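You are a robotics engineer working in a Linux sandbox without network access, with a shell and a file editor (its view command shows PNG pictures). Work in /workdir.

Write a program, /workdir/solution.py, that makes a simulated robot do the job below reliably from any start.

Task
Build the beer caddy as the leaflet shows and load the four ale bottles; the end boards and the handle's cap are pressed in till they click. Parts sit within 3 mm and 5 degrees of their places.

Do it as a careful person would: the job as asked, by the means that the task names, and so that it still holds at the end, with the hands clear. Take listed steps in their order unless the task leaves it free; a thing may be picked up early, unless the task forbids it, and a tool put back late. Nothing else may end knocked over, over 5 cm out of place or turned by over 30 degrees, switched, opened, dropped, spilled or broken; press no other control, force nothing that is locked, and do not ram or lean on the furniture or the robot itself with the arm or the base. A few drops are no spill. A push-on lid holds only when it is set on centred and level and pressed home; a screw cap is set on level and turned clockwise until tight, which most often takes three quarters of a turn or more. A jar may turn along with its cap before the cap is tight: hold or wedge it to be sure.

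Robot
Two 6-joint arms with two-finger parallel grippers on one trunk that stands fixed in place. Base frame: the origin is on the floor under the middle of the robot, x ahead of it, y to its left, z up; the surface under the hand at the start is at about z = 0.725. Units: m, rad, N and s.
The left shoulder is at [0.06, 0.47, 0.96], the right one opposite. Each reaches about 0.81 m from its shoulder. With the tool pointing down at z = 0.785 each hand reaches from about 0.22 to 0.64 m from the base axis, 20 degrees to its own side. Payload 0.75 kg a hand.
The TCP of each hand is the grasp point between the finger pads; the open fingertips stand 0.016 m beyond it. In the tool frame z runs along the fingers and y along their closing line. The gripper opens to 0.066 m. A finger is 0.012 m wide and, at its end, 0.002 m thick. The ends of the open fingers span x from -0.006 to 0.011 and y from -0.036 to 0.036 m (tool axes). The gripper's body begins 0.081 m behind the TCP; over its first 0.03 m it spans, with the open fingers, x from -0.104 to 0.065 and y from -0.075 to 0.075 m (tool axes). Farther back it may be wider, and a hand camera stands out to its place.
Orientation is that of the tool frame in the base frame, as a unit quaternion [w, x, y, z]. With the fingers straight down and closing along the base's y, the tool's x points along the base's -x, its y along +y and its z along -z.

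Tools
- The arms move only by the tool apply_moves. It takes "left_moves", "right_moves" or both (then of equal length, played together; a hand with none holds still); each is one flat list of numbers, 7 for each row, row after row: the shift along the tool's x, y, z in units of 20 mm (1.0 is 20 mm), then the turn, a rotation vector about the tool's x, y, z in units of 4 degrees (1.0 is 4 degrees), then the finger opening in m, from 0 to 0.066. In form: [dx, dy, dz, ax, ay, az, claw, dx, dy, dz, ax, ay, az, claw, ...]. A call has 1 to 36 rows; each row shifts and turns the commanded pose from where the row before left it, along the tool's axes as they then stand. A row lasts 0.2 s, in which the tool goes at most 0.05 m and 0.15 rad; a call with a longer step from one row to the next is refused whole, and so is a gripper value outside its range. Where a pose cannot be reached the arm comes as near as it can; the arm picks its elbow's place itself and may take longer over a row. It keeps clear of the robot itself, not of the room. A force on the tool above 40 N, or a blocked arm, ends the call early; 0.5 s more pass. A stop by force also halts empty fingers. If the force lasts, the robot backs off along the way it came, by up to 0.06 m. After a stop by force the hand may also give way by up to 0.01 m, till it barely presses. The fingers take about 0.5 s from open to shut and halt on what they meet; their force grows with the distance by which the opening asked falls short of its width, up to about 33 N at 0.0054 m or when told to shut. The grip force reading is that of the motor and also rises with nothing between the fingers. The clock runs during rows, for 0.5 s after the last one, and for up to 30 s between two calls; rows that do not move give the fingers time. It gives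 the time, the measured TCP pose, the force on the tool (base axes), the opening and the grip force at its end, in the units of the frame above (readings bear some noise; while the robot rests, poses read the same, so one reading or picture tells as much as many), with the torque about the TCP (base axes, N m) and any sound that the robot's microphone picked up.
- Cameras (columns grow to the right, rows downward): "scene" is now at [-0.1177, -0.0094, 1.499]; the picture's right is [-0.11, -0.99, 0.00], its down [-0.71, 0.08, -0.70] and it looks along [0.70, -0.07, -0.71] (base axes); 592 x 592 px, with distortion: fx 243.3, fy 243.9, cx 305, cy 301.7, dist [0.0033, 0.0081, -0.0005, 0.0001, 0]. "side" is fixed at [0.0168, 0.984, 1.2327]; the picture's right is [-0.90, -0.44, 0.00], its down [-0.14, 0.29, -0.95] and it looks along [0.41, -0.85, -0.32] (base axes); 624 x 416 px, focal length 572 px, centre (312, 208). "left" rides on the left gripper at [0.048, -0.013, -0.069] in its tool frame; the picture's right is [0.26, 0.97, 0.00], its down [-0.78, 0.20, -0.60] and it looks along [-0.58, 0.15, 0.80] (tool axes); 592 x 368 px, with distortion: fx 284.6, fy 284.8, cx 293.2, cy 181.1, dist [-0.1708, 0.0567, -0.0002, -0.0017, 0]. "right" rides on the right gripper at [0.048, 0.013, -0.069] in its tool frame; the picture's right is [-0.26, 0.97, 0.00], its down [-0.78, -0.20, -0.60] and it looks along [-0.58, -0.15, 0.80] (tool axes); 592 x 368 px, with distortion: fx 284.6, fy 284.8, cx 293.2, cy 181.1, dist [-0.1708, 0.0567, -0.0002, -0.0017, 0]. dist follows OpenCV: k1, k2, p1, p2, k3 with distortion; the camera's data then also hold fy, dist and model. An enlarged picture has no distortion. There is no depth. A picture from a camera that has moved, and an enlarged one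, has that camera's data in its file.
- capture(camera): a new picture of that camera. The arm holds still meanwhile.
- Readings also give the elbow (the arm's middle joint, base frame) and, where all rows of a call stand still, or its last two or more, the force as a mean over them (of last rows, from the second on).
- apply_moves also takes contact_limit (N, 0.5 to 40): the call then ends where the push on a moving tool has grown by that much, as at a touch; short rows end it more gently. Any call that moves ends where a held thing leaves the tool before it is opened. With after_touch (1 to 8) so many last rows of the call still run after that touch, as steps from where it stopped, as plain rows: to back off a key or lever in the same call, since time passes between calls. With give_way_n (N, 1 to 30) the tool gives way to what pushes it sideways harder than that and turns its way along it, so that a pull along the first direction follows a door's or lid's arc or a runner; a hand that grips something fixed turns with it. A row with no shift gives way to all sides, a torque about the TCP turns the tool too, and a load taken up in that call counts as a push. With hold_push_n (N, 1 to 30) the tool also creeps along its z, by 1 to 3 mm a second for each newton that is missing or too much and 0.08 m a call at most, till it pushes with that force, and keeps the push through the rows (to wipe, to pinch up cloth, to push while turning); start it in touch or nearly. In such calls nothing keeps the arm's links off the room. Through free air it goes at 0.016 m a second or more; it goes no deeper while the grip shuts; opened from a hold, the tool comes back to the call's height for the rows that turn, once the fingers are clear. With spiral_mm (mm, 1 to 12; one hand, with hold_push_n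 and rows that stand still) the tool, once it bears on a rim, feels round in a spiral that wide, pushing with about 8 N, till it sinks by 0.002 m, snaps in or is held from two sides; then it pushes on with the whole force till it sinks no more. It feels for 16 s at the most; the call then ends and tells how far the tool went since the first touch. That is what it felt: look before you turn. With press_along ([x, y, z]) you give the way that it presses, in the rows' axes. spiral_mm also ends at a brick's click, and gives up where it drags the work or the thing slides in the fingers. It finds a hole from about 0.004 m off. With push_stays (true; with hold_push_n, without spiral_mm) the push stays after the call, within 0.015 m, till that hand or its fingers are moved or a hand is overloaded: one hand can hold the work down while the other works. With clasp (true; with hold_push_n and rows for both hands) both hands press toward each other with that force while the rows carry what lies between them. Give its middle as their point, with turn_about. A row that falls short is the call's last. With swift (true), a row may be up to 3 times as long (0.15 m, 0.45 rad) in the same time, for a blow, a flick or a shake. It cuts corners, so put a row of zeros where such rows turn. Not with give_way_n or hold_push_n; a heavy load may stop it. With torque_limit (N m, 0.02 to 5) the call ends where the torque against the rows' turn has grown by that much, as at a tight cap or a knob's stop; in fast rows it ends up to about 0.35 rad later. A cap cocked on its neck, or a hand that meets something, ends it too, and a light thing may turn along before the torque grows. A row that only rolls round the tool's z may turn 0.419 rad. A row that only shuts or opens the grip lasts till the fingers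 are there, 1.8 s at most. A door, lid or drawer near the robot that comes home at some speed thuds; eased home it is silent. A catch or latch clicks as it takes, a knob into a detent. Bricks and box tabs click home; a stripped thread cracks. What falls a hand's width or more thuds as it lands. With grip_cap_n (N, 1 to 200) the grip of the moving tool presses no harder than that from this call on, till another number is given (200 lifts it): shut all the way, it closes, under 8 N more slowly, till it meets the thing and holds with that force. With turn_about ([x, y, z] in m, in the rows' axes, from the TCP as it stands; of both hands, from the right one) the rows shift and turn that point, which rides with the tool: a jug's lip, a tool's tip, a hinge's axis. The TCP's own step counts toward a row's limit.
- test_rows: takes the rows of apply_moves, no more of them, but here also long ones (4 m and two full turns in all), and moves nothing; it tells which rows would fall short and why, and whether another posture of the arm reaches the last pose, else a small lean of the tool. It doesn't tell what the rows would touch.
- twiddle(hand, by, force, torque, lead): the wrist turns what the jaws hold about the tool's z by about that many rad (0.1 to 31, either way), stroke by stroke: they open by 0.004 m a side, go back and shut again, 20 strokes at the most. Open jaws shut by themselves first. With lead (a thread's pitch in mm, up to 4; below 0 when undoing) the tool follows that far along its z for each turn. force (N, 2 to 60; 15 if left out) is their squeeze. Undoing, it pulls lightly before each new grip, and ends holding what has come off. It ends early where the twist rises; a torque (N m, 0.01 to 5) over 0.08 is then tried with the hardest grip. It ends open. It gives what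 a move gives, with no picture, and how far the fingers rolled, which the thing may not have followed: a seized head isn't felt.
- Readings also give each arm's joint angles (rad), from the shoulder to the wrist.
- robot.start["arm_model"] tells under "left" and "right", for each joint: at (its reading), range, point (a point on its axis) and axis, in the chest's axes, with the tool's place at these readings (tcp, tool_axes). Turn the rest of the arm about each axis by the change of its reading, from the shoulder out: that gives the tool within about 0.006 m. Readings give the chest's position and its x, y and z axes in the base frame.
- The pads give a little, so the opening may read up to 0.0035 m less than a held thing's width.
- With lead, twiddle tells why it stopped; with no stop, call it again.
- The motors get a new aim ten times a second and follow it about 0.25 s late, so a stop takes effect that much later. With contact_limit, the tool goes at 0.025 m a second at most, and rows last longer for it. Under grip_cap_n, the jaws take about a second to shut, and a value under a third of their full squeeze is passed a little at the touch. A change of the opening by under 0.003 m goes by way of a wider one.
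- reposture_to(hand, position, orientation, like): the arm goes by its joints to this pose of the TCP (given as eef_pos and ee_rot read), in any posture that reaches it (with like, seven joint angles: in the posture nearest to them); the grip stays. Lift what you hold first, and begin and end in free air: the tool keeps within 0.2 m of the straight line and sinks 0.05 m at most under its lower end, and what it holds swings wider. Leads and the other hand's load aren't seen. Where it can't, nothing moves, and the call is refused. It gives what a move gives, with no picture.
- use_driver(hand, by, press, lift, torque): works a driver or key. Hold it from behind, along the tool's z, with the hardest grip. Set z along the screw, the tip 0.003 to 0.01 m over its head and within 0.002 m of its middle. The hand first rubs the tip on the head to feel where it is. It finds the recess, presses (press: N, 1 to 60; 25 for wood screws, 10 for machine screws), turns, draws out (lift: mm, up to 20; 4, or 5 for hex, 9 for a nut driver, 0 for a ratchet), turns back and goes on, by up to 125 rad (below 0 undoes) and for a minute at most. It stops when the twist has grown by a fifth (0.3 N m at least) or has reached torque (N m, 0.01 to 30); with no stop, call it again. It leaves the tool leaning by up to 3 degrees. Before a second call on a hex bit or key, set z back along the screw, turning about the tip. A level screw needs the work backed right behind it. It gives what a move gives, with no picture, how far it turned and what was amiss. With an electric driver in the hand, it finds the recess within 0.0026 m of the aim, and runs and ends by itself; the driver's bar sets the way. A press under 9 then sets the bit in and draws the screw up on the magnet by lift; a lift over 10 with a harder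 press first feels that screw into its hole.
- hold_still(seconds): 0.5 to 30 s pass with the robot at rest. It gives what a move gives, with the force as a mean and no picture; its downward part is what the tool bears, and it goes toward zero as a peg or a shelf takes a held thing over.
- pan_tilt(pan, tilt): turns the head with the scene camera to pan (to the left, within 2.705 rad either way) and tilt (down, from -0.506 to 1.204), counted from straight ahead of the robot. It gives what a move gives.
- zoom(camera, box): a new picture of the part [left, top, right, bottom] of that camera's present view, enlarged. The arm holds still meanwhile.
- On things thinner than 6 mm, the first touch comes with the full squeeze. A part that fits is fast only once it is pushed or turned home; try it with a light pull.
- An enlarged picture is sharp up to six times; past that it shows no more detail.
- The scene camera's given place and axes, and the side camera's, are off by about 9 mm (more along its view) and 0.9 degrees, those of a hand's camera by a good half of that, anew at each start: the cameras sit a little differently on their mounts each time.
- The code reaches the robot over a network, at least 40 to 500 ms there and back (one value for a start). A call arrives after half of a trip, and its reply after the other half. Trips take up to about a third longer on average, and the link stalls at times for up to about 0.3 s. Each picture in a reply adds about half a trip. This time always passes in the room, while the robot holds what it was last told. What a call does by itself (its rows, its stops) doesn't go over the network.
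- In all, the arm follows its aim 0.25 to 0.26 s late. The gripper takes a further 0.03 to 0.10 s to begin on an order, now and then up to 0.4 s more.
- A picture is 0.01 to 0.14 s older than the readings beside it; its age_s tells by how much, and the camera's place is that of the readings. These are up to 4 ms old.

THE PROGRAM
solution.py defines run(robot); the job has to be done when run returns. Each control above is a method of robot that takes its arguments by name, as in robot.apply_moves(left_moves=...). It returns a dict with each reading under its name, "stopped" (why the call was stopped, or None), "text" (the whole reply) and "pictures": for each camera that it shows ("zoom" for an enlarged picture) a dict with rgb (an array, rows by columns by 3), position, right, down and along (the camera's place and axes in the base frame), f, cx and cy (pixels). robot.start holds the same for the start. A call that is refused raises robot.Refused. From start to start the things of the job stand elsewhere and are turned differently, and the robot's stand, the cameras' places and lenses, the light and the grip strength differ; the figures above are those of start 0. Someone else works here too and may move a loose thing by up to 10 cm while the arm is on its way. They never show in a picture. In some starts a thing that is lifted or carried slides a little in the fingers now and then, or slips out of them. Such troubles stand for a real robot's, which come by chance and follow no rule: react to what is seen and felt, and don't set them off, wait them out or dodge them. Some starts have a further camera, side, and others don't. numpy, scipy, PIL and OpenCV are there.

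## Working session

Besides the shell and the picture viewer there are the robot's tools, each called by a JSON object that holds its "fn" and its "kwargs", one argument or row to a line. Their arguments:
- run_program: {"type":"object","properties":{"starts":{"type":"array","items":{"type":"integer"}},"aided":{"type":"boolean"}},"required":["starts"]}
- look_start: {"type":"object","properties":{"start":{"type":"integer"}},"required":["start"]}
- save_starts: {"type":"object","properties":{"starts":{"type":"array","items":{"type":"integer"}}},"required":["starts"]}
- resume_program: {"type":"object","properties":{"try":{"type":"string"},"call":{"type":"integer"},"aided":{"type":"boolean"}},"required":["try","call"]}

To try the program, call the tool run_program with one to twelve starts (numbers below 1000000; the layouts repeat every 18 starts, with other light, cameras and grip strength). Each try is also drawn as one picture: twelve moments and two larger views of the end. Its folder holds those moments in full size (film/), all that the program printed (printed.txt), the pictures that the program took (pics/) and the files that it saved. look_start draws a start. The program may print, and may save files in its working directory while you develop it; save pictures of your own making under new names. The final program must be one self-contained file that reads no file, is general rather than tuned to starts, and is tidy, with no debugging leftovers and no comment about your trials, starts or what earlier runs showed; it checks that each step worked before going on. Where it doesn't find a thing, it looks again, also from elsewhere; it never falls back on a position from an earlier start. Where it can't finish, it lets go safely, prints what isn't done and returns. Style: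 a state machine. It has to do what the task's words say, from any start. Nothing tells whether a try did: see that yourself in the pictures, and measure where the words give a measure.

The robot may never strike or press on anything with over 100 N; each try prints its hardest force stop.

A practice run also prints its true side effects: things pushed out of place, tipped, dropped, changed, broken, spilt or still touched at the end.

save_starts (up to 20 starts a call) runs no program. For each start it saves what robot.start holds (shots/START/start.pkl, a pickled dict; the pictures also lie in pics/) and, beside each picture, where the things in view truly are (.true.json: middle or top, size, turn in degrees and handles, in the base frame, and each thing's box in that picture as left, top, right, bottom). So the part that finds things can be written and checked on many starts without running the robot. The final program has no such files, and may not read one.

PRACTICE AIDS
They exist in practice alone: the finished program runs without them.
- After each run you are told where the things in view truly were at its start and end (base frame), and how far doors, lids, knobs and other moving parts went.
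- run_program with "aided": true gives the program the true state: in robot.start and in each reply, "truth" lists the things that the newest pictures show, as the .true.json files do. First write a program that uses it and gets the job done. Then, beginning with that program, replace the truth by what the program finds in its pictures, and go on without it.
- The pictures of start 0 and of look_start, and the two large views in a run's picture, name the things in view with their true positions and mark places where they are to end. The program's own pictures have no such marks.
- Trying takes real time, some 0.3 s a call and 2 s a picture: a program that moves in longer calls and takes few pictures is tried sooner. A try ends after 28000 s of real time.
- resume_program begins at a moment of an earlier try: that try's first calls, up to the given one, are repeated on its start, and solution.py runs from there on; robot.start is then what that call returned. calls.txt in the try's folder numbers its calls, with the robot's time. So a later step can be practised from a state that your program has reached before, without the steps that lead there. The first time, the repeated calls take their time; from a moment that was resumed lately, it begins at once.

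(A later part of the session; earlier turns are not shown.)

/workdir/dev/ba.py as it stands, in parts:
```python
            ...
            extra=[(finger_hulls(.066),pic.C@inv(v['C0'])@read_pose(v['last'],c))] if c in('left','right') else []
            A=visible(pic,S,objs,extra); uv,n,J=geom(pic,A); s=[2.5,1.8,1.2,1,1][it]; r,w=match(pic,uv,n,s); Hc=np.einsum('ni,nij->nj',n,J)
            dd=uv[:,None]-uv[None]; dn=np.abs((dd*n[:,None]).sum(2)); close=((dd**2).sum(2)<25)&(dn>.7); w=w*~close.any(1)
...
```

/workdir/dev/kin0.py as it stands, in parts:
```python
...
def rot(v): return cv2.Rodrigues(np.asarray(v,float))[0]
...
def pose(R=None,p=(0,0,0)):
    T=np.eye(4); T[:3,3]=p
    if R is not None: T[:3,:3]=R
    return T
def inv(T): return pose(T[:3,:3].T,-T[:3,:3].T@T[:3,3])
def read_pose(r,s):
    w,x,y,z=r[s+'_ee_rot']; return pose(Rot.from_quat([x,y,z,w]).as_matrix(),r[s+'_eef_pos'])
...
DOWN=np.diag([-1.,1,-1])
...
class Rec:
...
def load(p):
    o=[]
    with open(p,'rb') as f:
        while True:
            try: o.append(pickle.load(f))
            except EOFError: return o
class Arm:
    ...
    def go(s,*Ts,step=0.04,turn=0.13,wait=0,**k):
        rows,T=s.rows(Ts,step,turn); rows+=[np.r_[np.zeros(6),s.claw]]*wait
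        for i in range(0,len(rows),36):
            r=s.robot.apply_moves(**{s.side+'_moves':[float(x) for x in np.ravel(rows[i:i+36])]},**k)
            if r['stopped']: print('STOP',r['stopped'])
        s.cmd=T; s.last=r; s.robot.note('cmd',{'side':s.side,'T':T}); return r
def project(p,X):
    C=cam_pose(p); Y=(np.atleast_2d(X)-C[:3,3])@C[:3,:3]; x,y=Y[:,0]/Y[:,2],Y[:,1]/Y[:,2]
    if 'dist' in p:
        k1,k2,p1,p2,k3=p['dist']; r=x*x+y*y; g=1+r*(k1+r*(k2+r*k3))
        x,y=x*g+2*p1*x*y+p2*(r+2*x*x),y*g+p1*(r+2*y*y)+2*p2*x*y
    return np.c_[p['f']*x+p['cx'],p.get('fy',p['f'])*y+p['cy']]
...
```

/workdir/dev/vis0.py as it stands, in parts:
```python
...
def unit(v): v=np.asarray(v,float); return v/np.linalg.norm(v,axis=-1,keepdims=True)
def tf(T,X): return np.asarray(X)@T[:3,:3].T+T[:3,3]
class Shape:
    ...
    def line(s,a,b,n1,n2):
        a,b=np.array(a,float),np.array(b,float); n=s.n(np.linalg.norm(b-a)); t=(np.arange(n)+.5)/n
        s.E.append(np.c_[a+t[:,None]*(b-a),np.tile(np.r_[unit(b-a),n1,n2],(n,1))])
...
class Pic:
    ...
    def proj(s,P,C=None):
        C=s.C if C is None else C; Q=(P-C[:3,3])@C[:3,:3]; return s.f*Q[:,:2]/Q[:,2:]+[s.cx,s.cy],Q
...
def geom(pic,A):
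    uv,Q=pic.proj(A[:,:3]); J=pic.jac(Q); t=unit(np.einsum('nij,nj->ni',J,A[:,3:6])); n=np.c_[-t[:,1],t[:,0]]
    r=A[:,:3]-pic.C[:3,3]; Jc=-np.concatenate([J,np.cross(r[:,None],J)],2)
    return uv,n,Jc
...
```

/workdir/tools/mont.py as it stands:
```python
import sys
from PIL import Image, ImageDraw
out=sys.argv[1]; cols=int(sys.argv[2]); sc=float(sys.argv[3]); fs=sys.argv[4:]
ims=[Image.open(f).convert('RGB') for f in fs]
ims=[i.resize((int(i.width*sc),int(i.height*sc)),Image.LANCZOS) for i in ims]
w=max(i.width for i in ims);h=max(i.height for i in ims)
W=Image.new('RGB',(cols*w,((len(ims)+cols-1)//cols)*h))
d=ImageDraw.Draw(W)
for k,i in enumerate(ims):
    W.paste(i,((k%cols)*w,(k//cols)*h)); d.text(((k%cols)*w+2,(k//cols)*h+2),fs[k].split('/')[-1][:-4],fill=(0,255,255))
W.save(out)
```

```bash
cd /workdir; cat > solution.py <<'EOF'
import sys; sys.path.insert(0,'/workdir/dev')
from kin0 import *
def run(robot):
    robot=Rec(robot); a=Arm(robot,'left'); b=Arm(robot,'right')
    p=robot.start['pictures']['side']; P=np.array([.3,.25,1.0]); d=P+[0,0,.08]-p['position']; az=np.arctan2(d[1],d[0]); print(p['position'],az)
    az=(az+np.pi/4)%(np.pi/2)-np.pi/4
    for yaw in (az,az-np.pi/2):
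        for w in (.066,.012):
            a.claw=w; a.go(pose(rot([0,0,yaw])@DOWN,P),wait=4)
            uv=project(p,P+np.array([[x,y,z] for x in(-.08,.08) for y in(-.08,.08) for z in (-.02,.23)]))
            wh=p['rgb'].shape[1::-1]; robot.zoom(camera='side',box=[int(v) for v in (*np.clip(uv.min(0),0,wh),*np.clip(uv.max(0),0,wh))])
    a.go(pose(rot([0,.3,0])@DOWN,[.4,.3,1.0]))
    for h in (a,b):
        for w in (.066,.04,.02,0):
            h.claw=w; h.go(h.cmd,wait=4); robot.zoom(camera=h.side,box=[130,60,460,265])
    print(' '*1500)
EOF
```

```text
(no output)
```

{"fn": "run_program", "kwargs": {
  "starts": [7],
  "aided": true
}}

```text
start 7: the program ran to its end; ended at 29 s after 25 calls; force stops 0; side effects: none; picture: runs/009_start7/film.png
truly, at the start (base frame, m): caddy base middle [0.513, -0.034, 0.736], turned -91.0 degrees; caddy slat middle [0.458, 0.198, 0.753], turned -89.0 degrees; caddy slat middle [0.503, 0.198, 0.753], turned -89.0 degrees; caddy handle middle [0.403, 0.191, 0.751], turned 1.0 degrees; ale bottle middle [0.391, -0.219, 0.828], turned 72.0 degrees; ale bottle middle [0.479, -0.319, 0.828], turned -75.0 degrees; ale bottle middle [0.549, -0.206, 0.828], turned 41.0 degrees; ale bottle middle [0.599, -0.333, 0.828], turned -80.0 degrees; caddy end board middle [0.55, 0.199, 0.837], turned 1.0 degrees; caddy end board middle [0.6, 0.2, 0.837], turned 1.0 degrees; handle end cap middle [0.472, -0.182, 0.734], turned 79.0 degrees; salt mill base middle [0.55, -0.645, 0.766], turned -90.0 degrees; mill drawer middle [0.428, -0.52, 0.746], turned -90.0 degrees; mill hopper middle [0.44, -0.425, 0.752], turned -90.0 degrees; burr ring middle [0.565, -0.525, 0.735], turned -90.0 degrees; parts rack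 middle [0.498, 0.198, 0.745], turned -89.0 degrees
truly, at the end (base frame, m): caddy base middle [0.513, -0.034, 0.736], turned -91.0 degrees; caddy slat middle [0.458, 0.198, 0.753], turned -89.0 degrees; caddy slat middle [0.503, 0.198, 0.753], turned -89.0 degrees; caddy handle middle [0.403, 0.191, 0.751], turned 1.0 degrees; ale bottle middle [0.391, -0.219, 0.828], turned 72.0 degrees; ale bottle middle [0.479, -0.319, 0.828], turned -75.0 degrees; ale bottle middle [0.549, -0.206, 0.828], turned 41.0 degrees; ale bottle middle [0.599, -0.333, 0.828], turned -80.0 degrees; caddy end board middle [0.55, 0.199, 0.837], turned 1.0 degrees; caddy end board middle [0.6, 0.2, 0.837], turned 1.0 degrees; handle end cap middle [0.472, -0.182, 0.734], turned 79.0 degrees; whole butter stick middle [0.39, 0.4, 0.747], turned -90.0 degrees; parts rack middle [0.498, 0.198, 0.745], turned -89.0 degrees; butter board middle [0.39, 0.445, 0.728], turned -90.0 degrees; microwave dish middle [0.49, 0.445, 0.748], turned -90.0 degrees; half butter stick middle [0.39, 0.522, 0.747], turned -90.0 degrees
[-0.2599  0.3993  1.1786] -0.2605912753250507
```

```bash
cd /workdir/dev; cat >> vis0.py <<'EOF'
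def rectify(pic,T,o,u,v,ur,vr,k=4,gam=.7,grid=10):
    a=np.arange(ur[0]*k,ur[1]*k)/k; b=np.arange(vr[1]*k,vr[0]*k,-1)/k
    A,Bb=np.meshgrid(a,b); P=(np.array(o)+A[...,None]*np.array(u)+Bb[...,None]*np.array(v)).reshape(-1,3)/1000
    uv=pic.proj(tf(T,P))[0].reshape(*A.shape,2).astype(np.float32)
    im=cv2.remap(pic.rgb[...,::-1].copy(),uv[...,0],uv[...,1],cv2.INTER_CUBIC); im=(255*(im/255.)**gam).astype(np.uint8); ov=im.copy()
    for x in range(-(-ur[0]//grid)*grid,ur[1],grid): c=int((x-ur[0])*k); cv2.line(ov,(c,0),(c,im.shape[0]),(255,255,0)); cv2.putText(im,str(x),(c+1,10),0,.35,(0,0,255))
    for y in range(-(-vr[0]//grid)*grid,vr[1],grid): c=int((vr[1]-y)*k); cv2.line(ov,(0,c),(im.shape[1],c),(255,255,0)); cv2.putText(im,str(y),(0,c-1),0,.35,(0,0,255))
    return cv2.addWeighted(im,.75,ov,.25,0)
EOF
cat > g1.py <<'EOF'
from vis0 import *
L=load('/workdir/runs/009_start7/log.pkl'); ALL=pickle.load(open('fit2.pkl','rb')); Cs=[v['C'] for v in ALL[7][1] if v['cam']=='side'][0]; ims=[]
for n,k,r in L[1:]:
    if n=='apply_moves': last=r
    if n=='zoom' and k['camera']=='side':
        pic=Pic(r['pictures']['zoom']); pic.C=Cs; T=read_pose(last,'left'); e=tf(inv(T),Cs[:3,3]); print(e)
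        ims.append(rectify(pic,T,[0,0,0],X if abs(e[1])>abs(e[0]) else Y,-Z,(-130,110),(-30,250),2,.5,20))
cv2.imwrite('/workdir/pics/m.png',np.hstack(ims))
EOF
python3 g1.py
```

```text
[ 0.57495473  0.00078041 -0.17075096]
[ 5.74137074e-01  3.96980917e-04 -1.72928708e-01]
[ 0.00497357 -0.57374712 -0.17346364]
[-0.00170076 -0.57381081 -0.17205253]
```

View /workdir/pics/m.png

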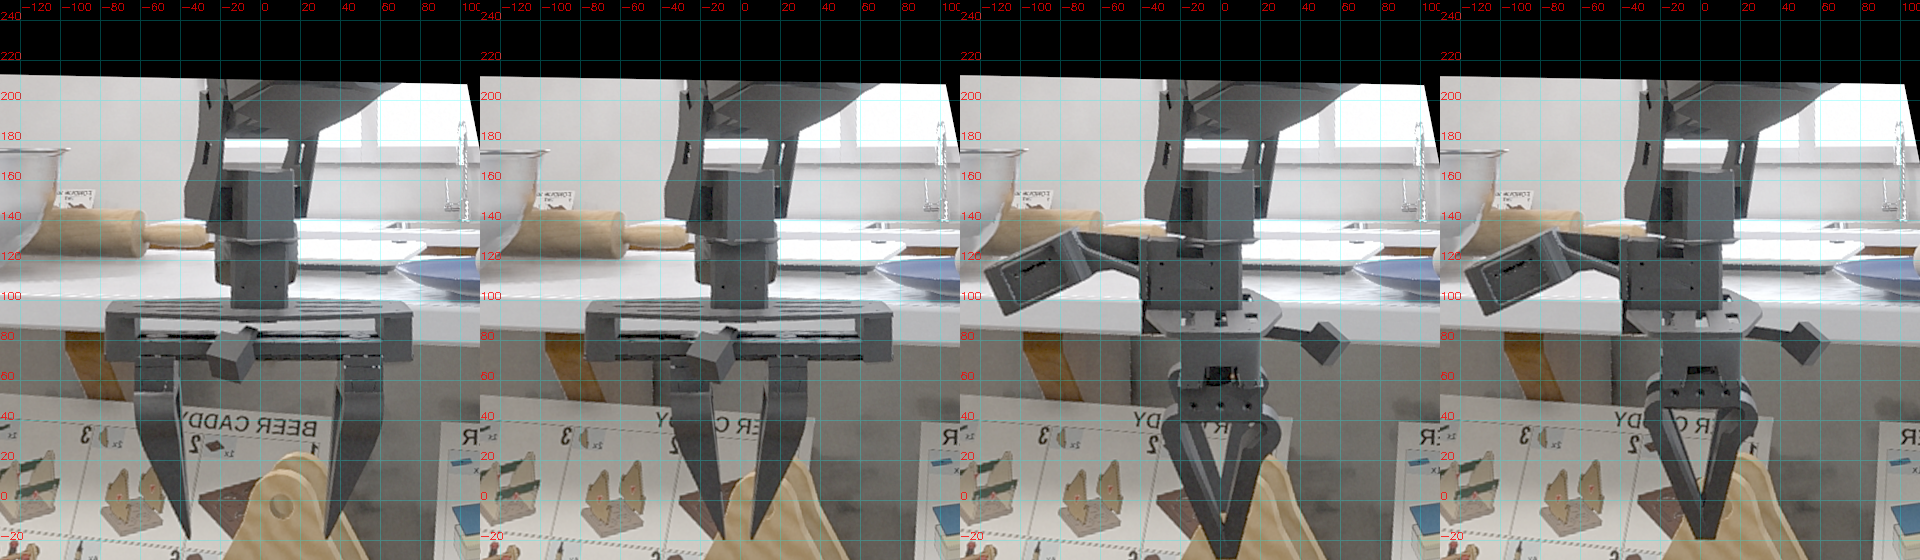

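```bash
cd /workdir/dev; python3 ../tools/mont.py ../pics/m.png 3 1 $(ls ../runs/009_start7/pics/*zoom.png | sed -n '5p;7p;8p;9p;11p;12p'); cat > g2.py <<'EOF'
from vis0 import *
import json
ALL=pickle.load(open('fit2.pkl','rb')); objs,V,start=ALL[7]
Cs=[v['C'] for v in V if v['cam']=='scene' and v['kind']=='zoom'][0]
def ld(n):
    p=json.load(open(f'/workdir/runs/003_start7/pics/{n:03d}_zoom.json')); p['rgb']=cv2.imread(f'/workdir/runs/003_start7/pics/{n:03d}_zoom.png')[...,::-1]; pic=Pic(p); pic.C=Cs; return pic
def P(v): pic=Pic(v['p']); pic.C=v['C']; return pic
side=[v for v in V if v['cam']=='side']; ims=[]
B=[T for k,T in objs if k=='bottle'][0]; pic=P(side[0]); d=unit((B[:3,3]-pic.C[:3,3])*[1,1,0])
ims.append(rectify(pic,B,[0,0,0],np.cross(d,Z),Z,(-40,40),(-10,215),3))
R=[T for k,T in objs if k=='rack'][0]
ims.append(rectify(ld(7),R,[0,0,20],-Y,X,(-70,70),(-130,95),3))
ims.append(rectify(ld(7),R,[0,0,40],-Y,X,(-50,50),(-130,95),3))
top=np.hstack(ims); I=np.eye(4)
a=rectify(P(V[0]),I,[0,0,725],-Y,X,(-450,450),(250,812),.6,.8,50); sc=[v for v in V if v['cam']=='scene'][0]; sc['C']=Cs
b=rectify(P(sc),I,[0,0,1050],-Y,X,(-450,450),(400,962),.6,1.5,50)
ab=cv2.resize(np.vstack([a,b]),(540,675))
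cv2.imwrite('/workdir/pics/m2.png',np.hstack([top,ab]))
EOF
python3 g2.py
```

```text
(no output)
```

View /workdir/pics/m.png

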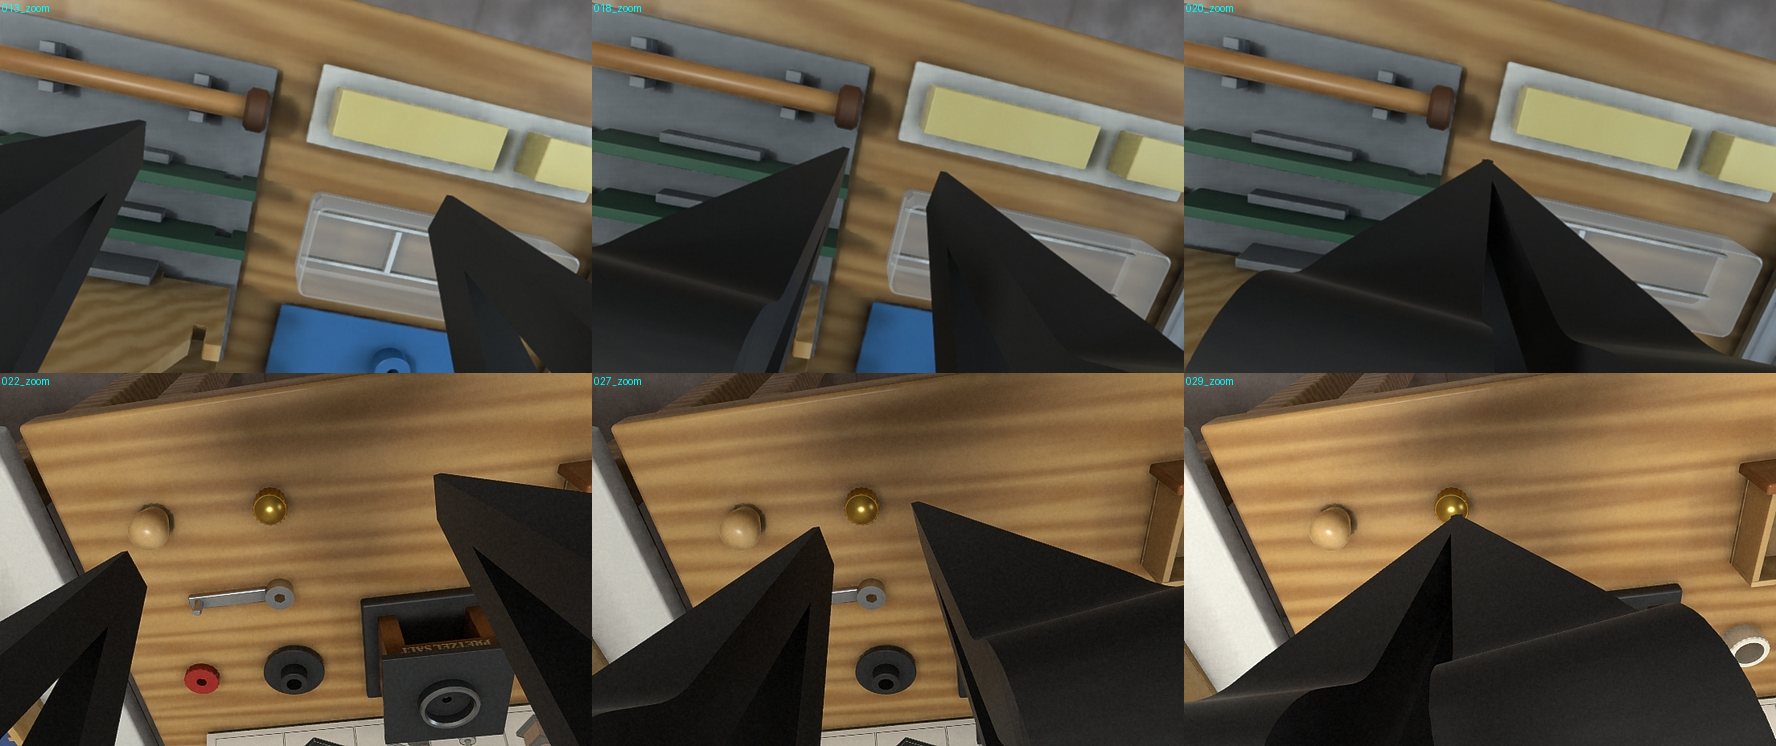

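View /workdir/pics/m2.png

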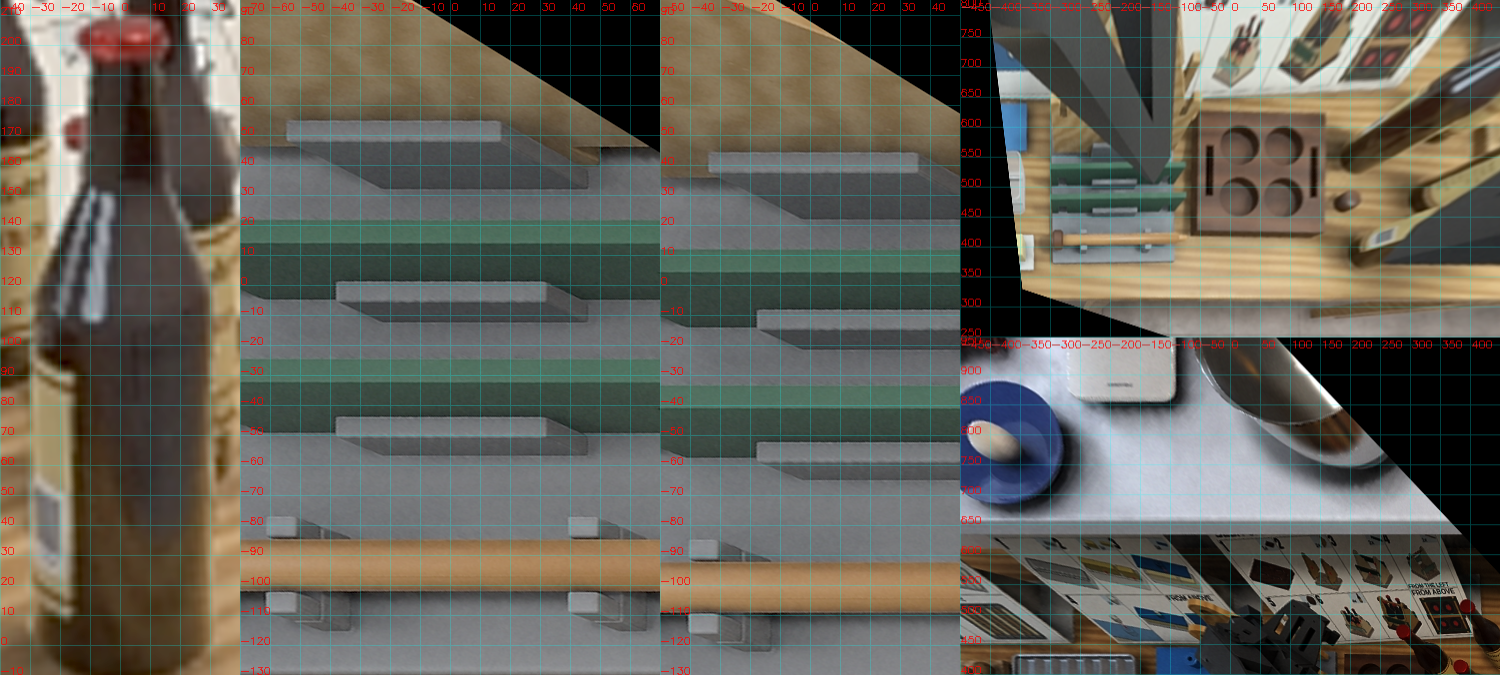

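```bash
mkdir -p /workdir/src; cd /workdir
cat > src/a_math.py <<'EOF'
"""Builds the beer caddy as the leaflet shows and loads the four ale bottles.

The arms' readings are too coarse for the fits of this kit, so the program keeps one Kalman filter
over the errors of the arms, the places of the cameras and the poses of all parts, and feeds it by
fitting the parts' edges to pictures. A state machine on top follows the leaflet's steps.
"""
import itertools

import cv2
import numpy as np
from scipy.spatial import ConvexHull

MM = 0.001
DEG = np.pi / 180
X, Y, Z = np.eye(3)
BENCH_Z = 0.725
OPEN = 0.066


# ---------------------------------------------------------------- geometry

def unit(v):
    v = np.asarray(v, float)
    return v / np.maximum(np.linalg.norm(v, axis=-1, keepdims=True), 1e-12)


def norm(v):
    return float(np.linalg.norm(v))


def skew(v):
    return np.array([[0, -v[2], v[1]], [v[2], 0, -v[0]], [-v[1], v[0], 0]])


def rot(vector):
    return cv2.Rodrigues(np.array(vector, float))[0]


def rotvec(R):
    sine = np.array([R[2, 1] - R[1, 2], R[0, 2] - R[2, 0], R[1, 0] - R[0, 1]]) / 2
    if norm(sine) < 1e-3 and np.trace(R) > 0:
        return sine
    return cv2.Rodrigues(np.ascontiguousarray(R))[0].ravel()


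def pose(R=None, at=(0, 0, 0)):
    T = np.eye(4)
    T[:3, 3] = at
    if R is not None:
        T[:3, :3] = R
    return T


def shift(by):
    return pose(None, by)


def turn(vector, about=(0, 0, 0)):
    R = rot(vector)
    return pose(R, about - R @ about)


def inv(T):
    return pose(T[:3, :3].T, -T[:3, :3].T @ T[:3, 3])


def apply(T, points):
    return np.asarray(points) @ T[:3, :3].T + T[:3, 3]


def nudge(twist):
    return pose(rot(twist[3:]), twist[:3])


def adjoint(T):
    A = np.zeros((6, 6))
    A[:3, :3] = A[3:, 3:] = T[:3, :3]
    A[:3, 3:] = skew(T[:3, 3]) @ T[:3, :3]
    return A


def blend(A, B, share):
    R = A[:3, :3] @ rot(share * rotvec(A[:3, :3].T @ B[:3, :3]))
    return pose(R, A[:3, 3] + share * (B[:3, 3] - A[:3, 3]))


def angle_between(A, B):
    return norm(rotvec(A[:3, :3].T @ B[:3, :3]))


def swing(a, b):
    """The shortest rotation that takes direction a to direction b."""
    axis = skew(a) @ b
    return rot(unit(axis) * np.arctan2(norm(axis), np.dot(a, b)))


def wrap(angle):
    return (angle + np.pi) % (2 * np.pi) - np.pi


def frame(axes, at):
    u, _, vt = np.linalg.svd(np.array(axes, float).T)
    return pose(u @ vt, at)


def lens_pose(picture):
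    return frame([picture["right"], picture["down"], picture["along"]], picture["position"])


EOF
cat > src/b_shapes.py <<'EOF'
# ---------------------------------------------------------------- shapes of the kit (drawn in mm)

class Shape:
    """Edges to match in pictures, convex hulls that hide and block, and balls that fill it."""

    def __init__(self, bevel=0.0, pitch=3.0):
        self.bevel, self.pitch = bevel, pitch
        self.edges, self.limbs = np.zeros((0, 14)), np.zeros((0, 5))
        self.hulls, self.corners, self.balls = [], np.zeros((0, 3)), np.zeros((0, 4))
        self.features = 0

    def _stations(self, length):
        self.features += 2
        count = max(1, int(length / self.pitch + 0.4321))
        return (np.arange(count) + 0.5) / count

    def _edge(self, points, tangent, face, flank, bevel):
        columns = [np.broadcast_to(v, points.shape) for v in (points * MM, tangent, face, flank)]
        rest = np.tile([bevel * MM, self.features], (len(points), 1))
        self.edges = np.vstack([self.edges, np.hstack(columns + [rest])])

    def line(self, a, b, face, flank=None):
        """A straight edge between two faces, or a mark on one."""
        a, b = np.array(a, float), np.array(b, float)
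        points = a + np.outer(self._stations(norm(b - a)), b - a)
        if flank is None:
            self._edge(points, unit(b - a), face, face, 0)
        else:
            self._edge(points, unit(b - a), face, flank, self.bevel)

    def ring(self, centre, radius, face, rim=False, bevel=0.0):
        """A circle on a face; a rim is seen from the side too, a band (no face) only from there."""
        axis = face if np.any(face) else Z
        a = 2 * np.pi * self._stations(2 * np.pi * radius)
        out = np.outer(np.cos(a), X) + np.outer(np.sin(a), np.cross(axis, X))
        self._edge(centre + radius * out, np.cross(axis, out), face, out if rim else face, bevel)

    def outline(self, polygon, u, v, half, origin=(0, 0, 0)):
        """All edges of a plate whose outline runs counter-clockwise in the plane (u, v)."""
        w = np.cross(u, v)
        corners = origin + np.array(polygon) @ [u, v]
        following = np.roll(corners, -1, axis=0)
        flanks = np.cross(unit(following - corners), w)
        for i, (a, b) in enumerate(zip(corners, following)):
            for face in (w, -w):
                self.line(a + half * face, b + half * face, face, flanks[i])
            if np.cross(flanks[i - 1], flanks[i]) @ w > 0.6:
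                self.line(a - half * w, a + half * w, flanks[i - 1], flanks[i])

    def limb(self, z0, r0, z1, r1):
        """The silhouette of a cone about z."""
        t = self._stations(np.hypot(z1 - z0, r1 - r0))
        rest = np.tile([*unit([z1 - z0, r0 - r1]), self.features], (len(t), 1))
        rows = np.c_[(z0 + t * (z1 - z0)) * MM, (r0 + t * (r1 - r0)) * MM, rest]
        self.limbs = np.vstack([self.limbs, rows])

    def solid(self, corners):
        corners = np.array(corners, float) * MM
        self.corners = np.vstack([self.corners, corners])
        self.hulls.append(np.unique(ConvexHull(corners).equations.round(6), axis=0))

    def slab(self, polygon, u, v, half, origin=(0, 0, 0)):
        middle = origin + np.array(polygon) @ [u, v]
        self.solid(np.vstack([middle + half * np.cross(u, v), middle - half * np.cross(u, v)]))

    def box(self, xs, ys, zs):
        self.solid(list(itertools.product(xs, ys, zs)))

    def drum(self, *profile):
        angles = np.arange(12) * np.pi / 6
        self.solid([(r * np.cos(a), r * np.sin(a), z) for z, r in profile for a in angles])

    def beads(self, a, b, radius, end_radius=None):
        a, b = np.r_[a, radius], np.r_[b, end_radius or radius]
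        count = int(norm((b - a)[:3]) / max(min(a[3], b[3]), 9)) + 2
        self.balls = np.vstack([self.balls, np.linspace(a, b, count) * MM])

    def samples(self, eye):
        """Points, tangents and feature numbers of the edges as seen from eye, and which face it."""
        point, tangent, face, flank, bevel, feature = np.split(self.edges, [3, 6, 9, 12, 13], 1)
        view = unit(eye - point)
        lit = np.c_[(view * face).sum(1), (view * flank).sum(1)]
        ridge, grazing = unit(face + flank), unit(np.cross(tangent, view))
        grazing *= np.sign((grazing * ridge).sum(1, keepdims=True))
        bulge = np.where(lit.min(1, keepdims=True) > 0, ridge, grazing)
        parts = [(point + bevel * (bulge - face - flank), tangent, feature[:, 0], lit.max(1) > 0.02)]
        z, r, out, up, feature = self.limbs.T
        cosine = (out * r - up * (eye[2] - z)) / (out * np.hypot(eye[0], eye[1]) + 1e-12)
        for side in (0, 1):
            a = np.arctan2(eye[1], eye[0]) + (2 * side - 1) * np.arccos(np.clip(cosine, -1, 1))
            radial = np.c_[np.cos(a), np.sin(a)]
            parts.append((np.c_[r[:, None] * radial, z], np.c_[-up[:, None] * radial, out],
                          feature + side, np.abs(cosine) < 0.95))
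        return [np.concatenate(column) for column in zip(*parts)]


def mirrored(half):
    return half + [(-a, b) for a, b in reversed(half)]


DIM = dict(base_bevel=.3, base_foot=.5, bw=95, bl=100,
           board_bevel=.8, ten=40, tenh=13.5, bow=95, sh=92, nin=74.2, nout=83.4, nz=72, kx=29, kz=170, tz=186, tr=22.5, hz=186, hr=8.6, bt=6,
           slat_bevel=.5, sl=100, sin=75.4, sout=88.6, snz=20, sh2=40, st=4,
           rack_bevel=1, rx=125, ry=100, rh=8, rack_foot=.5,
           rr=8, rl=179.5, tipr=5, tipl=193, hdr=15, hdl=14, hdb=3, cr=15, ch=19, cb=5, cfoot=.5,
           capr=13.2, capz=206, bor=30, s0=27.5, s1=16.5, n0=13.5, n1=11.8, lab0=20, lab1=100,
           fx=4.5, fin=0, fout=2, fz=16.5, fsx=.33, fso=.42, fsi=.09)


def base_shape(d):
    shape = Shape(d.base_bevel)
    shape.outline(mirrored([(d.bw, -d.bl), (d.bw, d.bl)]), X, Y, 11 - d.base_foot / 2, (11 + d.base_foot / 2) * Z)
    for side in (1, -1):
        slot = [(a, 82 * side + b, 22) for a, b in mirrored([(40.3, -6.3), (40.3, 6.3)])]
        for i in range(4):
            shape.line(slot[i - 1], slot[i], Z)
        for row in (41, -41):
            shape.ring((row, 35 * side, 22), 31, Z)
        shape.beads((-86, 91 * side, 11), (86, 91 * side, 11), 11)
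        shape.beads((86 * side, -91, 11), (86 * side, 91, 11), 11)
    shape.box((-95, 95), (-100, 100), (0, 22))
    return shape


def board_shape(d):
    shape = Shape(d.board_bevel)
    crown = [(d.kx, d.kz)] + [(d.tr * np.cos(a), d.tz + d.tr * np.sin(a))
                              for a in np.arange(15, 90, 10) * DEG]
    shape.outline(mirrored([(d.ten, 0), (d.ten, d.tenh), (d.bow, d.tenh), (d.bow, d.sh), (d.nout, d.sh), (d.nout, d.nz),
                            (d.nin, d.nz), (d.nin, d.sh)] + crown), X, Z, d.bt)
    for side in (1, -1):
        shape.ring((0, d.bt * side, d.hz), d.hr, side * Y)
        shape.box((83.4 * side, 95 * side), (-6, 6), (60, 92))
        shape.beads((0, 0, 6), (36 * side, 0, 6), 6)
        shape.beads((45 * side, 0, 19), (91 * side, 0, 19), 6)
        shape.beads((90 * side, 0, 28), (90 * side, 0, 88), 6)
        shape.beads((70 * side, 0, 90), (7 * side, 0, 202), 6)
    shape.beads((0, 0, 20), (0, 0, 190), 6)
    shape.box((-40, 40), (-6, 6), (0, 20))
    shape.box((-95, 95), (-6, 6), (13.5, 72))
    shape.slab(mirrored([(74.2, 60), (74.2, 92), (29, 170)]), X, Z, 6)
    shape.slab(mirrored([(29, 160)] + crown[::2]), X, Z, 6)
    return shape


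def slat_shape(d):
    shape = Shape(d.slat_bevel)
    shape.outline(mirrored([(d.sin, 0), (d.sin, d.snz), (d.sout, d.snz), (d.sout, 0), (d.sl, 0), (d.sl, d.sh2)]),
                  Y, Z, d.st)
    shape.box((-4, 4), (-100, 100), (20, 40))
    for ys in ((-100, -88.6), (-75.4, 75.4), (88.6, 100)):
        shape.box((-4, 4), ys, (0, 30))
    for z in (4, 36):
        shape.beads((0, -97, z), (0, 97, z), 4)
    return shape


def rack_shape(d):
    shape = Shape(d.rack_bevel)
    shape.outline(mirrored([(d.rx, -d.ry), (d.rx, d.ry)]), X, Y, (d.rh - d.rack_foot) / 2, (d.rh + d.rack_foot) / 2 * Z)
    shape.box((-125, 125), (-100, 100), (0, 8))
    for x, half, top in ((-40, 11, 23), (5, 11, 23), (52, 13, 40), (102, 13, 40)):
        shape.box((x - half, x + half), (-36, 36), (0, top))
    for y in (-50, 50):
        shape.box((-110, -80), (y - 6, y + 6), (0, 27))
    return shape


def handle_shape(d):
    shape = Shape(pitch=2.0)
    shape.limb(1, d.rr, 177, d.rr)
    shape.limb(181, d.tipr, 191, d.tipr)
    shape.limb(-11, d.hdr, -1, d.hdr)
    shape.ring(0 * Z, d.hdr, Z, True, 0.5)
    shape.ring(0 * Z, d.rr, 0 * Z, True)
    shape.ring(d.rl * Z, d.rr, Z, True, 1.5)
    shape.ring(d.tipl * Z, d.tipr, Z, True, 1.5)
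    shape.ring(-d.hdl * Z, d.hdr, -Z, True, d.hdb)
    shape.drum((-14, 11), (-10, 15), (0, 15))
    shape.drum((-5, 8), (178, 8))
    shape.drum((170, 5), (192, 5))
    shape.beads(-7 * Z, -7 * Z, 16)
    shape.beads(5 * Z, 186 * Z, 8)
    return shape


def cap_shape(d):
    shape = Shape(pitch=1.5)
    shape.limb(1, d.cr, 13, d.cr)
    shape.ring(d.cfoot * Z, d.cr, -Z, True, 0.5)
    shape.ring(d.ch * Z, d.cr, Z, True, d.cb)
    shape.drum((0, 14.7), (13, 14.7), (17.5, 10))
    for side in (1, -1):
        shape.beads((-5, 5 * side, 9), (5, 5 * side, 9), 9)
    return shape


def bottle_shape(d):
    shape = Shape(pitch=2.5)
    shape.limb(22, d.bor, 108, d.bor)
    shape.limb(122, d.s0, 148, d.s1)
    shape.limb(160, d.n0, 190, d.n1)
    shape.ring(d.capz * Z, d.capr, Z, True, 1.0)
    shape.ring(d.lab1 * Z, d.bor, 0 * Z, True)
    shape.drum((0, 30), (114, 30), (153, 14))
    shape.drum((150, 13), (198, 11.5))
    shape.drum((198, 14.5), (205.5, 12.5))
    shape.beads(30 * Z, 110 * Z, 30)
    shape.beads(130 * Z, 155 * Z, 22, 14)
    shape.beads(170 * Z, 196 * Z, 14)
    for side in (1, -1):
        shape.beads((-20, 10 * side, 8), (20, 10 * side, 8), 8)
        shape.beads((-9, 21 * side, 8), (9, 21 * side, 8), 8)
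    return shape


def finger_shape(opening, d=None):
    """Both fingers in the tool's frame, and balls round the whole gripper up to the wrist."""
    d = d or type("D", (), DIM)
    shape = Shape(pitch=1.0)
    for side in (1, -1):
        def at(x, y, z):
            return np.array([x, side * (opening / 2 / MM + y), z])
        shape.line(at(d.fx, d.fout, d.fz), at(d.fx + 25 * d.fsx, d.fout + 25 * d.fso, d.fz - 25), X)
        shape.line(at(-d.fx, d.fin, d.fz), at(-d.fx - 25 * d.fsx, d.fin + 25 * d.fsi, d.fz - 25), X)
        shape.line(at(-d.fx, d.fin, d.fz), at(d.fx, d.fin, d.fz), X)
        shape.solid([at(x * s, y, z) for s in (1, -1) for x, y, z in (
            (5.5, -1, 17.5), (5.5, 3, 17.5), (19, 19, -20), (28, 3, -42), (28, 27, -42),
            (22, 5, -70), (22, 28, -70))])
        for s in (1, -1):
            shape.beads(at(3 * s, 2, 13), at(9 * s, 6, -8), 3.5, 6)
            shape.beads(at(11 * s, 9, -17), at(16 * s, 15, -42), 8, 12)
        shape.beads(at(-10, 16, -60), at(10, 16, -60), 13)
    return shape


def gripper_shape():
    shape = Shape()
    shape.box((-22, 22), (-78, 78), (-98, -69))
    shape.box((-118, -30), (-23, 23), (-135, -93))
    shape.box((-38, 34), (-34, 34), (-230, -88))
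    for side in (1, -1):
        shape.beads((9 * side, -66, -83), (9 * side, 66, -83), 15)
        shape.beads((24 * side, -20, -90), (24 * side, 20, -90), 14)
        shape.beads((-102, 9 * side, -110), (-60, 9 * side, -124), 19)
        shape.beads((53, 13 * side, -78), (53, 13 * side, -78), 14)
    shape.beads((-10, 0, -118), (0, 0, -205), 34, 38)
    return shape


def kit_shapes(dims):
    d = type("D", (), dims)
    return dict(base=base_shape(d), board=board_shape(d), slat=slat_shape(d), rack=rack_shape(d),
                handle=handle_shape(d), cap=cap_shape(d), bottle=bottle_shape(d))


SHAPES = kit_shapes(DIM)
GRIPPER = gripper_shape()


def hidden(hulls, eye, points):
    """Which points lie behind one of the hulls, as seen from eye."""
    planes = np.vstack(hulls)
    starts = np.cumsum([0] + [len(hull) for hull in hulls[:-1]])
    slope = planes[:, :3] @ (points - eye).T
    slope[np.abs(slope) < 1e-12] = 1e-12
    cut = -(planes[:, :3] @ eye + planes[:, 3] + 0.6 * MM)[:, None] / slope
    enter = np.maximum.reduceat(np.where(slope < 0, cut, 0), starts)
    leave = np.minimum.reduceat(np.where(slope > 0, cut, 1), starts)
    return ((enter < leave) & (enter < 1) & (leave > 0)).any(0)


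def placed(hulls, T):
    back = inv(T)
    return [hull @ back for hull in hulls]


EOF
cat > src/c_picture.py <<'EOF'
# ---------------------------------------------------------------- pictures

class Picture:
    """An undistorted picture and its edges."""

    BINS = 12

    def __init__(self, data, camera=None):
        self.camera, self.rgb, self.f = camera, np.ascontiguousarray(data["rgb"], np.uint8), data["f"]
        self.centre = np.array([data["cx"], data["cy"]]) - 0.5
        self.size = np.array(self.rgb.shape[1::-1])
        self.log = np.log(cv2.GaussianBlur(self.rgb.astype(np.float32), (0, 0), 0.8) + 25)
        self._distances = None

    def project(self, points):
        return self.f * points[..., :2] / np.maximum(points[..., 2:], 1e-3) + self.centre

    def shows(self, points):
        pixels = self.project(points)
        return (points[..., 2] > 0.02) & ((pixels > 4) & (pixels < self.size - 5)).all(-1)

    def ray(self, pixel):
        return np.r_[(pixel - self.centre) / self.f, 1]

    def edge_distance(self, pixels, normals):
        """How far each pixel lies from the nearest edge that runs the same way."""
        if self._distances is None:
            smooth = cv2.GaussianBlur(self.log, (0, 0), 0.7)
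            gx, gy = (cv2.Sobel(smooth, cv2.CV_32F, *way) * 1250 for way in ((1, 0), (0, 1)))
            edges = cv2.Canny(gx.astype(np.int16), gy.astype(np.int16), 170, 350, L2gradient=True)
            twice = np.arctan2(2 * (gx * gy).sum(2), (gx * gx - gy * gy).sum(2))
            self._distances = np.array([cv2.distanceTransform(np.uint8(
                (edges == 0) | (np.cos(twice - 2 * np.pi * k / self.BINS) < 0.83)), cv2.DIST_L2, 3)
                for k in range(self.BINS)])
        way = np.rint(np.arctan2(normals[..., 1], normals[..., 0]) * self.BINS / np.pi).astype(int)
        cell = np.clip(np.rint(pixels).astype(int), 0, self.size - 1)
        return self._distances[way % self.BINS, cell[..., 1], cell[..., 0]]

    def match(self, pixels, normals, spread):
        """For each pixel the offset along its normal to the likeliest edge, and that edge's weight."""
        steps = np.arange(-int(3 * spread) - 4, int(3 * spread) + 5)
        across = pixels[:, None] + steps[:, None] * normals[:, None]
        along = normals[:, None, ::-1] * [-1, 1]
        profile = sum(cv2.remap(self.log, np.float32(across + k * along), None, cv2.INTER_LINEAR,
                                borderMode=cv2.BORDER_REPLICATE) for k in range(-2, 3)) / 5
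        slope = np.sqrt(((profile[:, 2:] - profile[:, :-2]) ** 2).mean(2)) / 2
        before, here, after = slope[:, :-2], slope[:, 1:-1], slope[:, 2:]
        peak = (here > before) & (here >= after) & (here > 0.008)
        offset = steps[2:-2] + peak * (before - after) / np.minimum(before - 2 * here + after, -1e-9) / 2
        merit = peak * np.minimum(here, 0.08) * np.exp(-0.5 * (offset / spread) ** 2)
        best = np.arange(len(pixels)), merit.argmax(1)
        return offset[best], peak[best] * np.clip((here[best] - 0.008) / 0.022, 0, 1)


class Outline:
    """The visible edge samples of some parts in a picture, and how they move with each part."""

    def __init__(self, picture, shapes, poses, hulls):
        columns = []
        for index, (shape, T) in enumerate(zip(shapes, poses)):
            points, tangents, features, facing = shape.samples(inv(T)[:3, 3])
            keep = facing & picture.shows(apply(T, points))
            if keep.any():
                keep[keep] = ~hidden(hulls, np.zeros(3), apply(T, points[keep]))
            columns.append((points[keep], tangents[keep], features[keep] + 1000 * index,
                            np.full(keep.sum(), index), np.flatnonzero(keep)))
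        self.points, self.tangents, features, self.owner, self.rows = map(np.concatenate, zip(*columns))
        self.feature = np.unique(features, return_inverse=True)[1]
        self.picture = picture
        self.move(poses)

    def __len__(self):
        return len(self.points)

    def move(self, poses):
        T = np.array(poses)[self.owner]
        R = T[:, :3, :3]
        seen = np.einsum("nij,nj->ni", R, self.points) + T[:, :3, 3]
        self.scale = self.picture.f / np.maximum(seen[:, 2], 0.01)
        self.pixels = self.picture.project(seen)
        slide = (R[:, :2] - (seen[:, :2] / seen[:, 2:])[..., None] * R[:, 2:]) * self.scale[:, None, None]
        along = np.einsum("nij,nj->ni", slide, self.tangents)
        self.length = np.minimum(np.linalg.norm(along, axis=1) / self.scale * 1.5, 1)
        self.normals = unit(along)[:, ::-1] * [-1, 1]
        flow = np.zeros((len(self), 2, len(poses), 6))
        flow[np.arange(len(self)), :, self.owner] = np.concatenate(
            [slide, np.cross(self.points[:, None], slide)], 2)
        self.flow = flow.reshape(len(self), 2, 6 * len(poses))
        self.slope = np.einsum("ni,nij->nj", self.normals, self.flow)

    def information(self, weights, offsets):
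        """Normal equations of the offsets; all samples of one edge share a small bias."""
        weights = weights * self.length / 0.5 ** 2
        rows = np.c_[self.slope, offsets]
        bias = np.hypot(0.1 * MM * self.scale, 0.15)
        shared = np.zeros((self.feature.max() + 1, rows.shape[1]))
        np.add.at(shared, self.feature, rows * (weights * bias)[:, None])
        shared /= np.sqrt(1 + np.bincount(self.feature, weights * bias ** 2))[:, None]
        normal = rows.T @ (rows * weights[:, None]) - shared.T @ shared
        return normal[:-1, :-1], normal[:-1, -1]


EOF
cat > tools/build.py <<'EOF'
import glob
open('/workdir/dev/caddy.py','w').write(''.join(open(f).read() for f in sorted(glob.glob('/workdir/src/*.py'))))
EOF
python3 tools/build.py
cat > dev/ba2.py <<'EOF'
# bundle adjustment of shape dims. scenes: list of dict(objs=[(kind,T,sigma6)], views=[dict(p, C, hulls(cam frame))])
import caddy as c, numpy as np, pickle
from caddy import *
def adjust(scenes,free,D,spreads=(2,1.5,1.2,1,1),make=kit_shapes):
    D0=dict(D); nP=len(free)
    for sc in scenes: sc['T0']=[o[1].copy() for o in sc['objs']]
    for s in spreads:
        S=make(D); dS=[make({**D,k:D[k]+1e-3}) for k in free]
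        dep={k:[j for j in range(nP) if dS[j][k].edges.shape==S[k].edges.shape and np.abs(dS[j][k].edges-S[k].edges).sum()+np.abs(dS[j][k].limbs-S[k].limbs).sum()>0] for k in S}
        HP=np.eye(nP)/1.5**2; gP=np.array([D0[k]-D[k] for k in free])/1.5**2; rr=[]
        for sc in scenes:
            objs=sc['objs']; N=nP+6*len(objs); HH=np.zeros((N,N)); g=np.zeros(N)
            for v in sc['views']:
                pic=Picture(v['p']); Ts=[inv(v['C'])@o[1] for o in objs]; sh=[S[o[0]] for o in objs]
                O=Outline(pic,sh,Ts,list(v['hulls'])+[h for a,T,o in zip(sh,Ts,objs) if not o[0].startswith('fing') for h in placed(a.hulls,T)])
                r,w=pic.match(O.pixels,O.normals,s)
                from scipy.spatial import cKDTree
                pr=cKDTree(O.pixels).query_pairs(4.5,output_type='ndarray'); bad=pr[np.abs(((O.pixels[pr[:,0]]-O.pixels[pr[:,1]])*O.normals[pr[:,0]]).sum(1))>.7]; w[bad.ravel()]=0
                H=np.zeros((len(O),N)); H[:,nP:]=O.slope; Hc=-O.slope@np.vstack([adjoint(inv(T)) for T in Ts])
                for k,(o,T) in enumerate(zip(objs,Ts)):
                    m=O.owner==k
                    if m.any():
                        for j in dep[o[0]]: H[m,j]=((dS[j][o[0]].samples(inv(T)[:3,3])[0][O.rows[m]]-O.points[m])*O.slope[m,6*k:6*k+3]).sum(1)/1e-3
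                W=w*O.length/(1+(r/(.6*s))**2)**2/.5**2; rr.append(np.median(np.abs(r[w>.5])))
                Ci=np.linalg.inv(Hc.T@(Hc*W[:,None])+np.eye(6)*v.get('stiff',1e4)); B=Hc.T@(H*W[:,None]); gc=Hc.T@(W*r); v['cov']=Ci; v['B']=B; v['gc']=gc
                HH+=H.T@(H*W[:,None])-B.T@Ci@B; g+=H.T@(W*r)-B.T@Ci@gc
            for k,o in enumerate(objs):
                E=inv(o[1])@sc['T0'][k]; sl=slice(nP+6*k,nP+6*k+6); HH[sl,sl]+=np.diag(1/o[2]**2); g[sl]+=np.r_[E[:3,3],rotvec(E[:3,:3])]/o[2]**2
            Oi=np.linalg.inv(HH[nP:,nP:]); B=HH[nP:,:nP]; HP+=HH[:nP,:nP]-B.T@Oi@B; gP+=g[:nP]-B.T@Oi@g[nP:]; sc['back']=(Oi,B,g[nP:])
        d=np.linalg.solve(HP,gP)
        for j,k in enumerate(free): D[k]+=d[j]
        for sc in scenes:
            Oi,B,go=sc['back']; do=Oi@(go-B@d)
            sc['objs']=[(o[0],o[1]@nudge(do[6*k:6*k+6]),o[2]) for k,o in enumerate(sc['objs'])]
            for v in sc['views']: v['C']=v['C']@nudge(v['cov']@(v['gc']-v['B']@np.r_[d,do]))
        print('median px',np.nanmedian(rr),flush=True)
    print({k:round(float(D[k]),2) for k in free}); return D
if __name__=='__main__':
    from kin0 import read_pose
    ALL=pickle.load(open('fit2.pkl','rb')); scenes=[]; F=finger_shape(.066)
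    for st,(objs,V,start) in ALL.items():
        sg=lambda k:np.array([.0004,.0004,.00001,.0001,.0001,.006] if k=='base' else [.002,.002,.002,.01,.01,.01] if k=='handle' else [.001,.001,.001,.003,.003,.006] if k in('board','slat') else [.001,.001,.00002,.0003,.0003,.01])
        views=[dict(v,hulls=[h-[0,0,0,.006] for h in placed(F.hulls,inv(v['C0'])@read_pose(v['last'],v['cam']))] if v['cam'] in('left','right') else [],C=shift([0,0,.0008])@v['C']) for v in V if v['kind']=='zoom' and v['q']>.5]
        scenes.append(dict(objs=[(k,T,sg(k)) for k,T in objs],views=views,start=start,st=st))
    adjust(scenes,[k for k in DIM if k[0]!='f' and k not in('hz','sh2')],dict(DIM),(3,2,2,1.5,1.2,1,1))
    for sc in scenes:
        R=[T for k,T,_ in sc['objs'] if k=='rack'][0]; print([(k,np.round((inv(R)@T)[:3,3]*1e3,1).tolist()) for k,T,_ in sc['objs'] if k in('slat','board','handle')])
    pickle.dump(scenes,open('fit3.pkl','wb'))
EOF
cd dev; export OMP_NUM_THREADS=1; time python3 ba2.py
```

```text
median px 0.24059947952628136
median px 0.14022530242800713
median px 0.1356625221669674
median px 0.13395804911851883
median px 0.1305093914270401
median px 0.1260290965437889
median px 0.12306843139231205
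{'base_bevel': 0.01, 'base_foot': 0.62, 'bw': 95.16, 'bl': 100.32, 'board_bevel': -0.32, 'ten': 39.54, 'tenh': 13.74, 'bow': 94.35, 'sh': 92.75, 'nin': 73.29, 'nout': 83.95, 'nz': 72.3, 'kx': 28.82, 'kz': 170.43, 'tz': 185.53, 'tr': 23.33, 'hr': 8.65, 'bt': 5.94, 'slat_bevel': 1.32, 'sl': 99.67, 'sin': 75.36, 'sout': 88.57, 'snz': 20.01, 'st': 4.17, 'rack_bevel': -0.17, 'rx': 125.16, 'ry': 98.13, 'rh': 6.66, 'rack_foot': 0.7, 'rr': 7.98, 'rl': 180.67, 'tipr': 5.04, 'tipl': 193.61, 'hdr': 14.66, 'hdl': 13.16, 'hdb': 2.86, 'cr': 14.74, 'ch': 20.13, 'cb': 7.22, 'cfoot': 1.01, 'capr': 13.43, 'capz': 206.76, 'bor': 30.28, 's0': 27.91, 's1': 16.72, 'n0': 13.76, 'n1': 11.96, 'lab0': 20.0, 'lab1': 100.8}
[('slat', [-40.2, -0.4, 8.3]), ('slat', [4.9, -0.5, 8.3]), ('handle', [-95.2, 84.7, 26.2]), ('board', [51.9, -0.7, 7.9]), ('board', [102.2, -0.8, 7.8])]
[('slat', [-40.4, -0.7, 8.0]), ('slat', [4.7, -0.8, 8.1]), ('handle', [-95.6, 85.3, 26.2]), ('board', [52.0, -0.6, 8.2]), ('board', [102.1, -0.9, 8.3])]
[('slat', [-39.9, -0.3, 7.8]), ('slat', [5.1, -0.3, 7.7]), ('handle', [-95.1, 84.3, 25.6]), ('board', [52.2, -0.4, 7.7]), ('board', [102.1, -0.2, 7.7])]
real	0m42.548s
user	0m40.030s
sys	0m2.010s
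```

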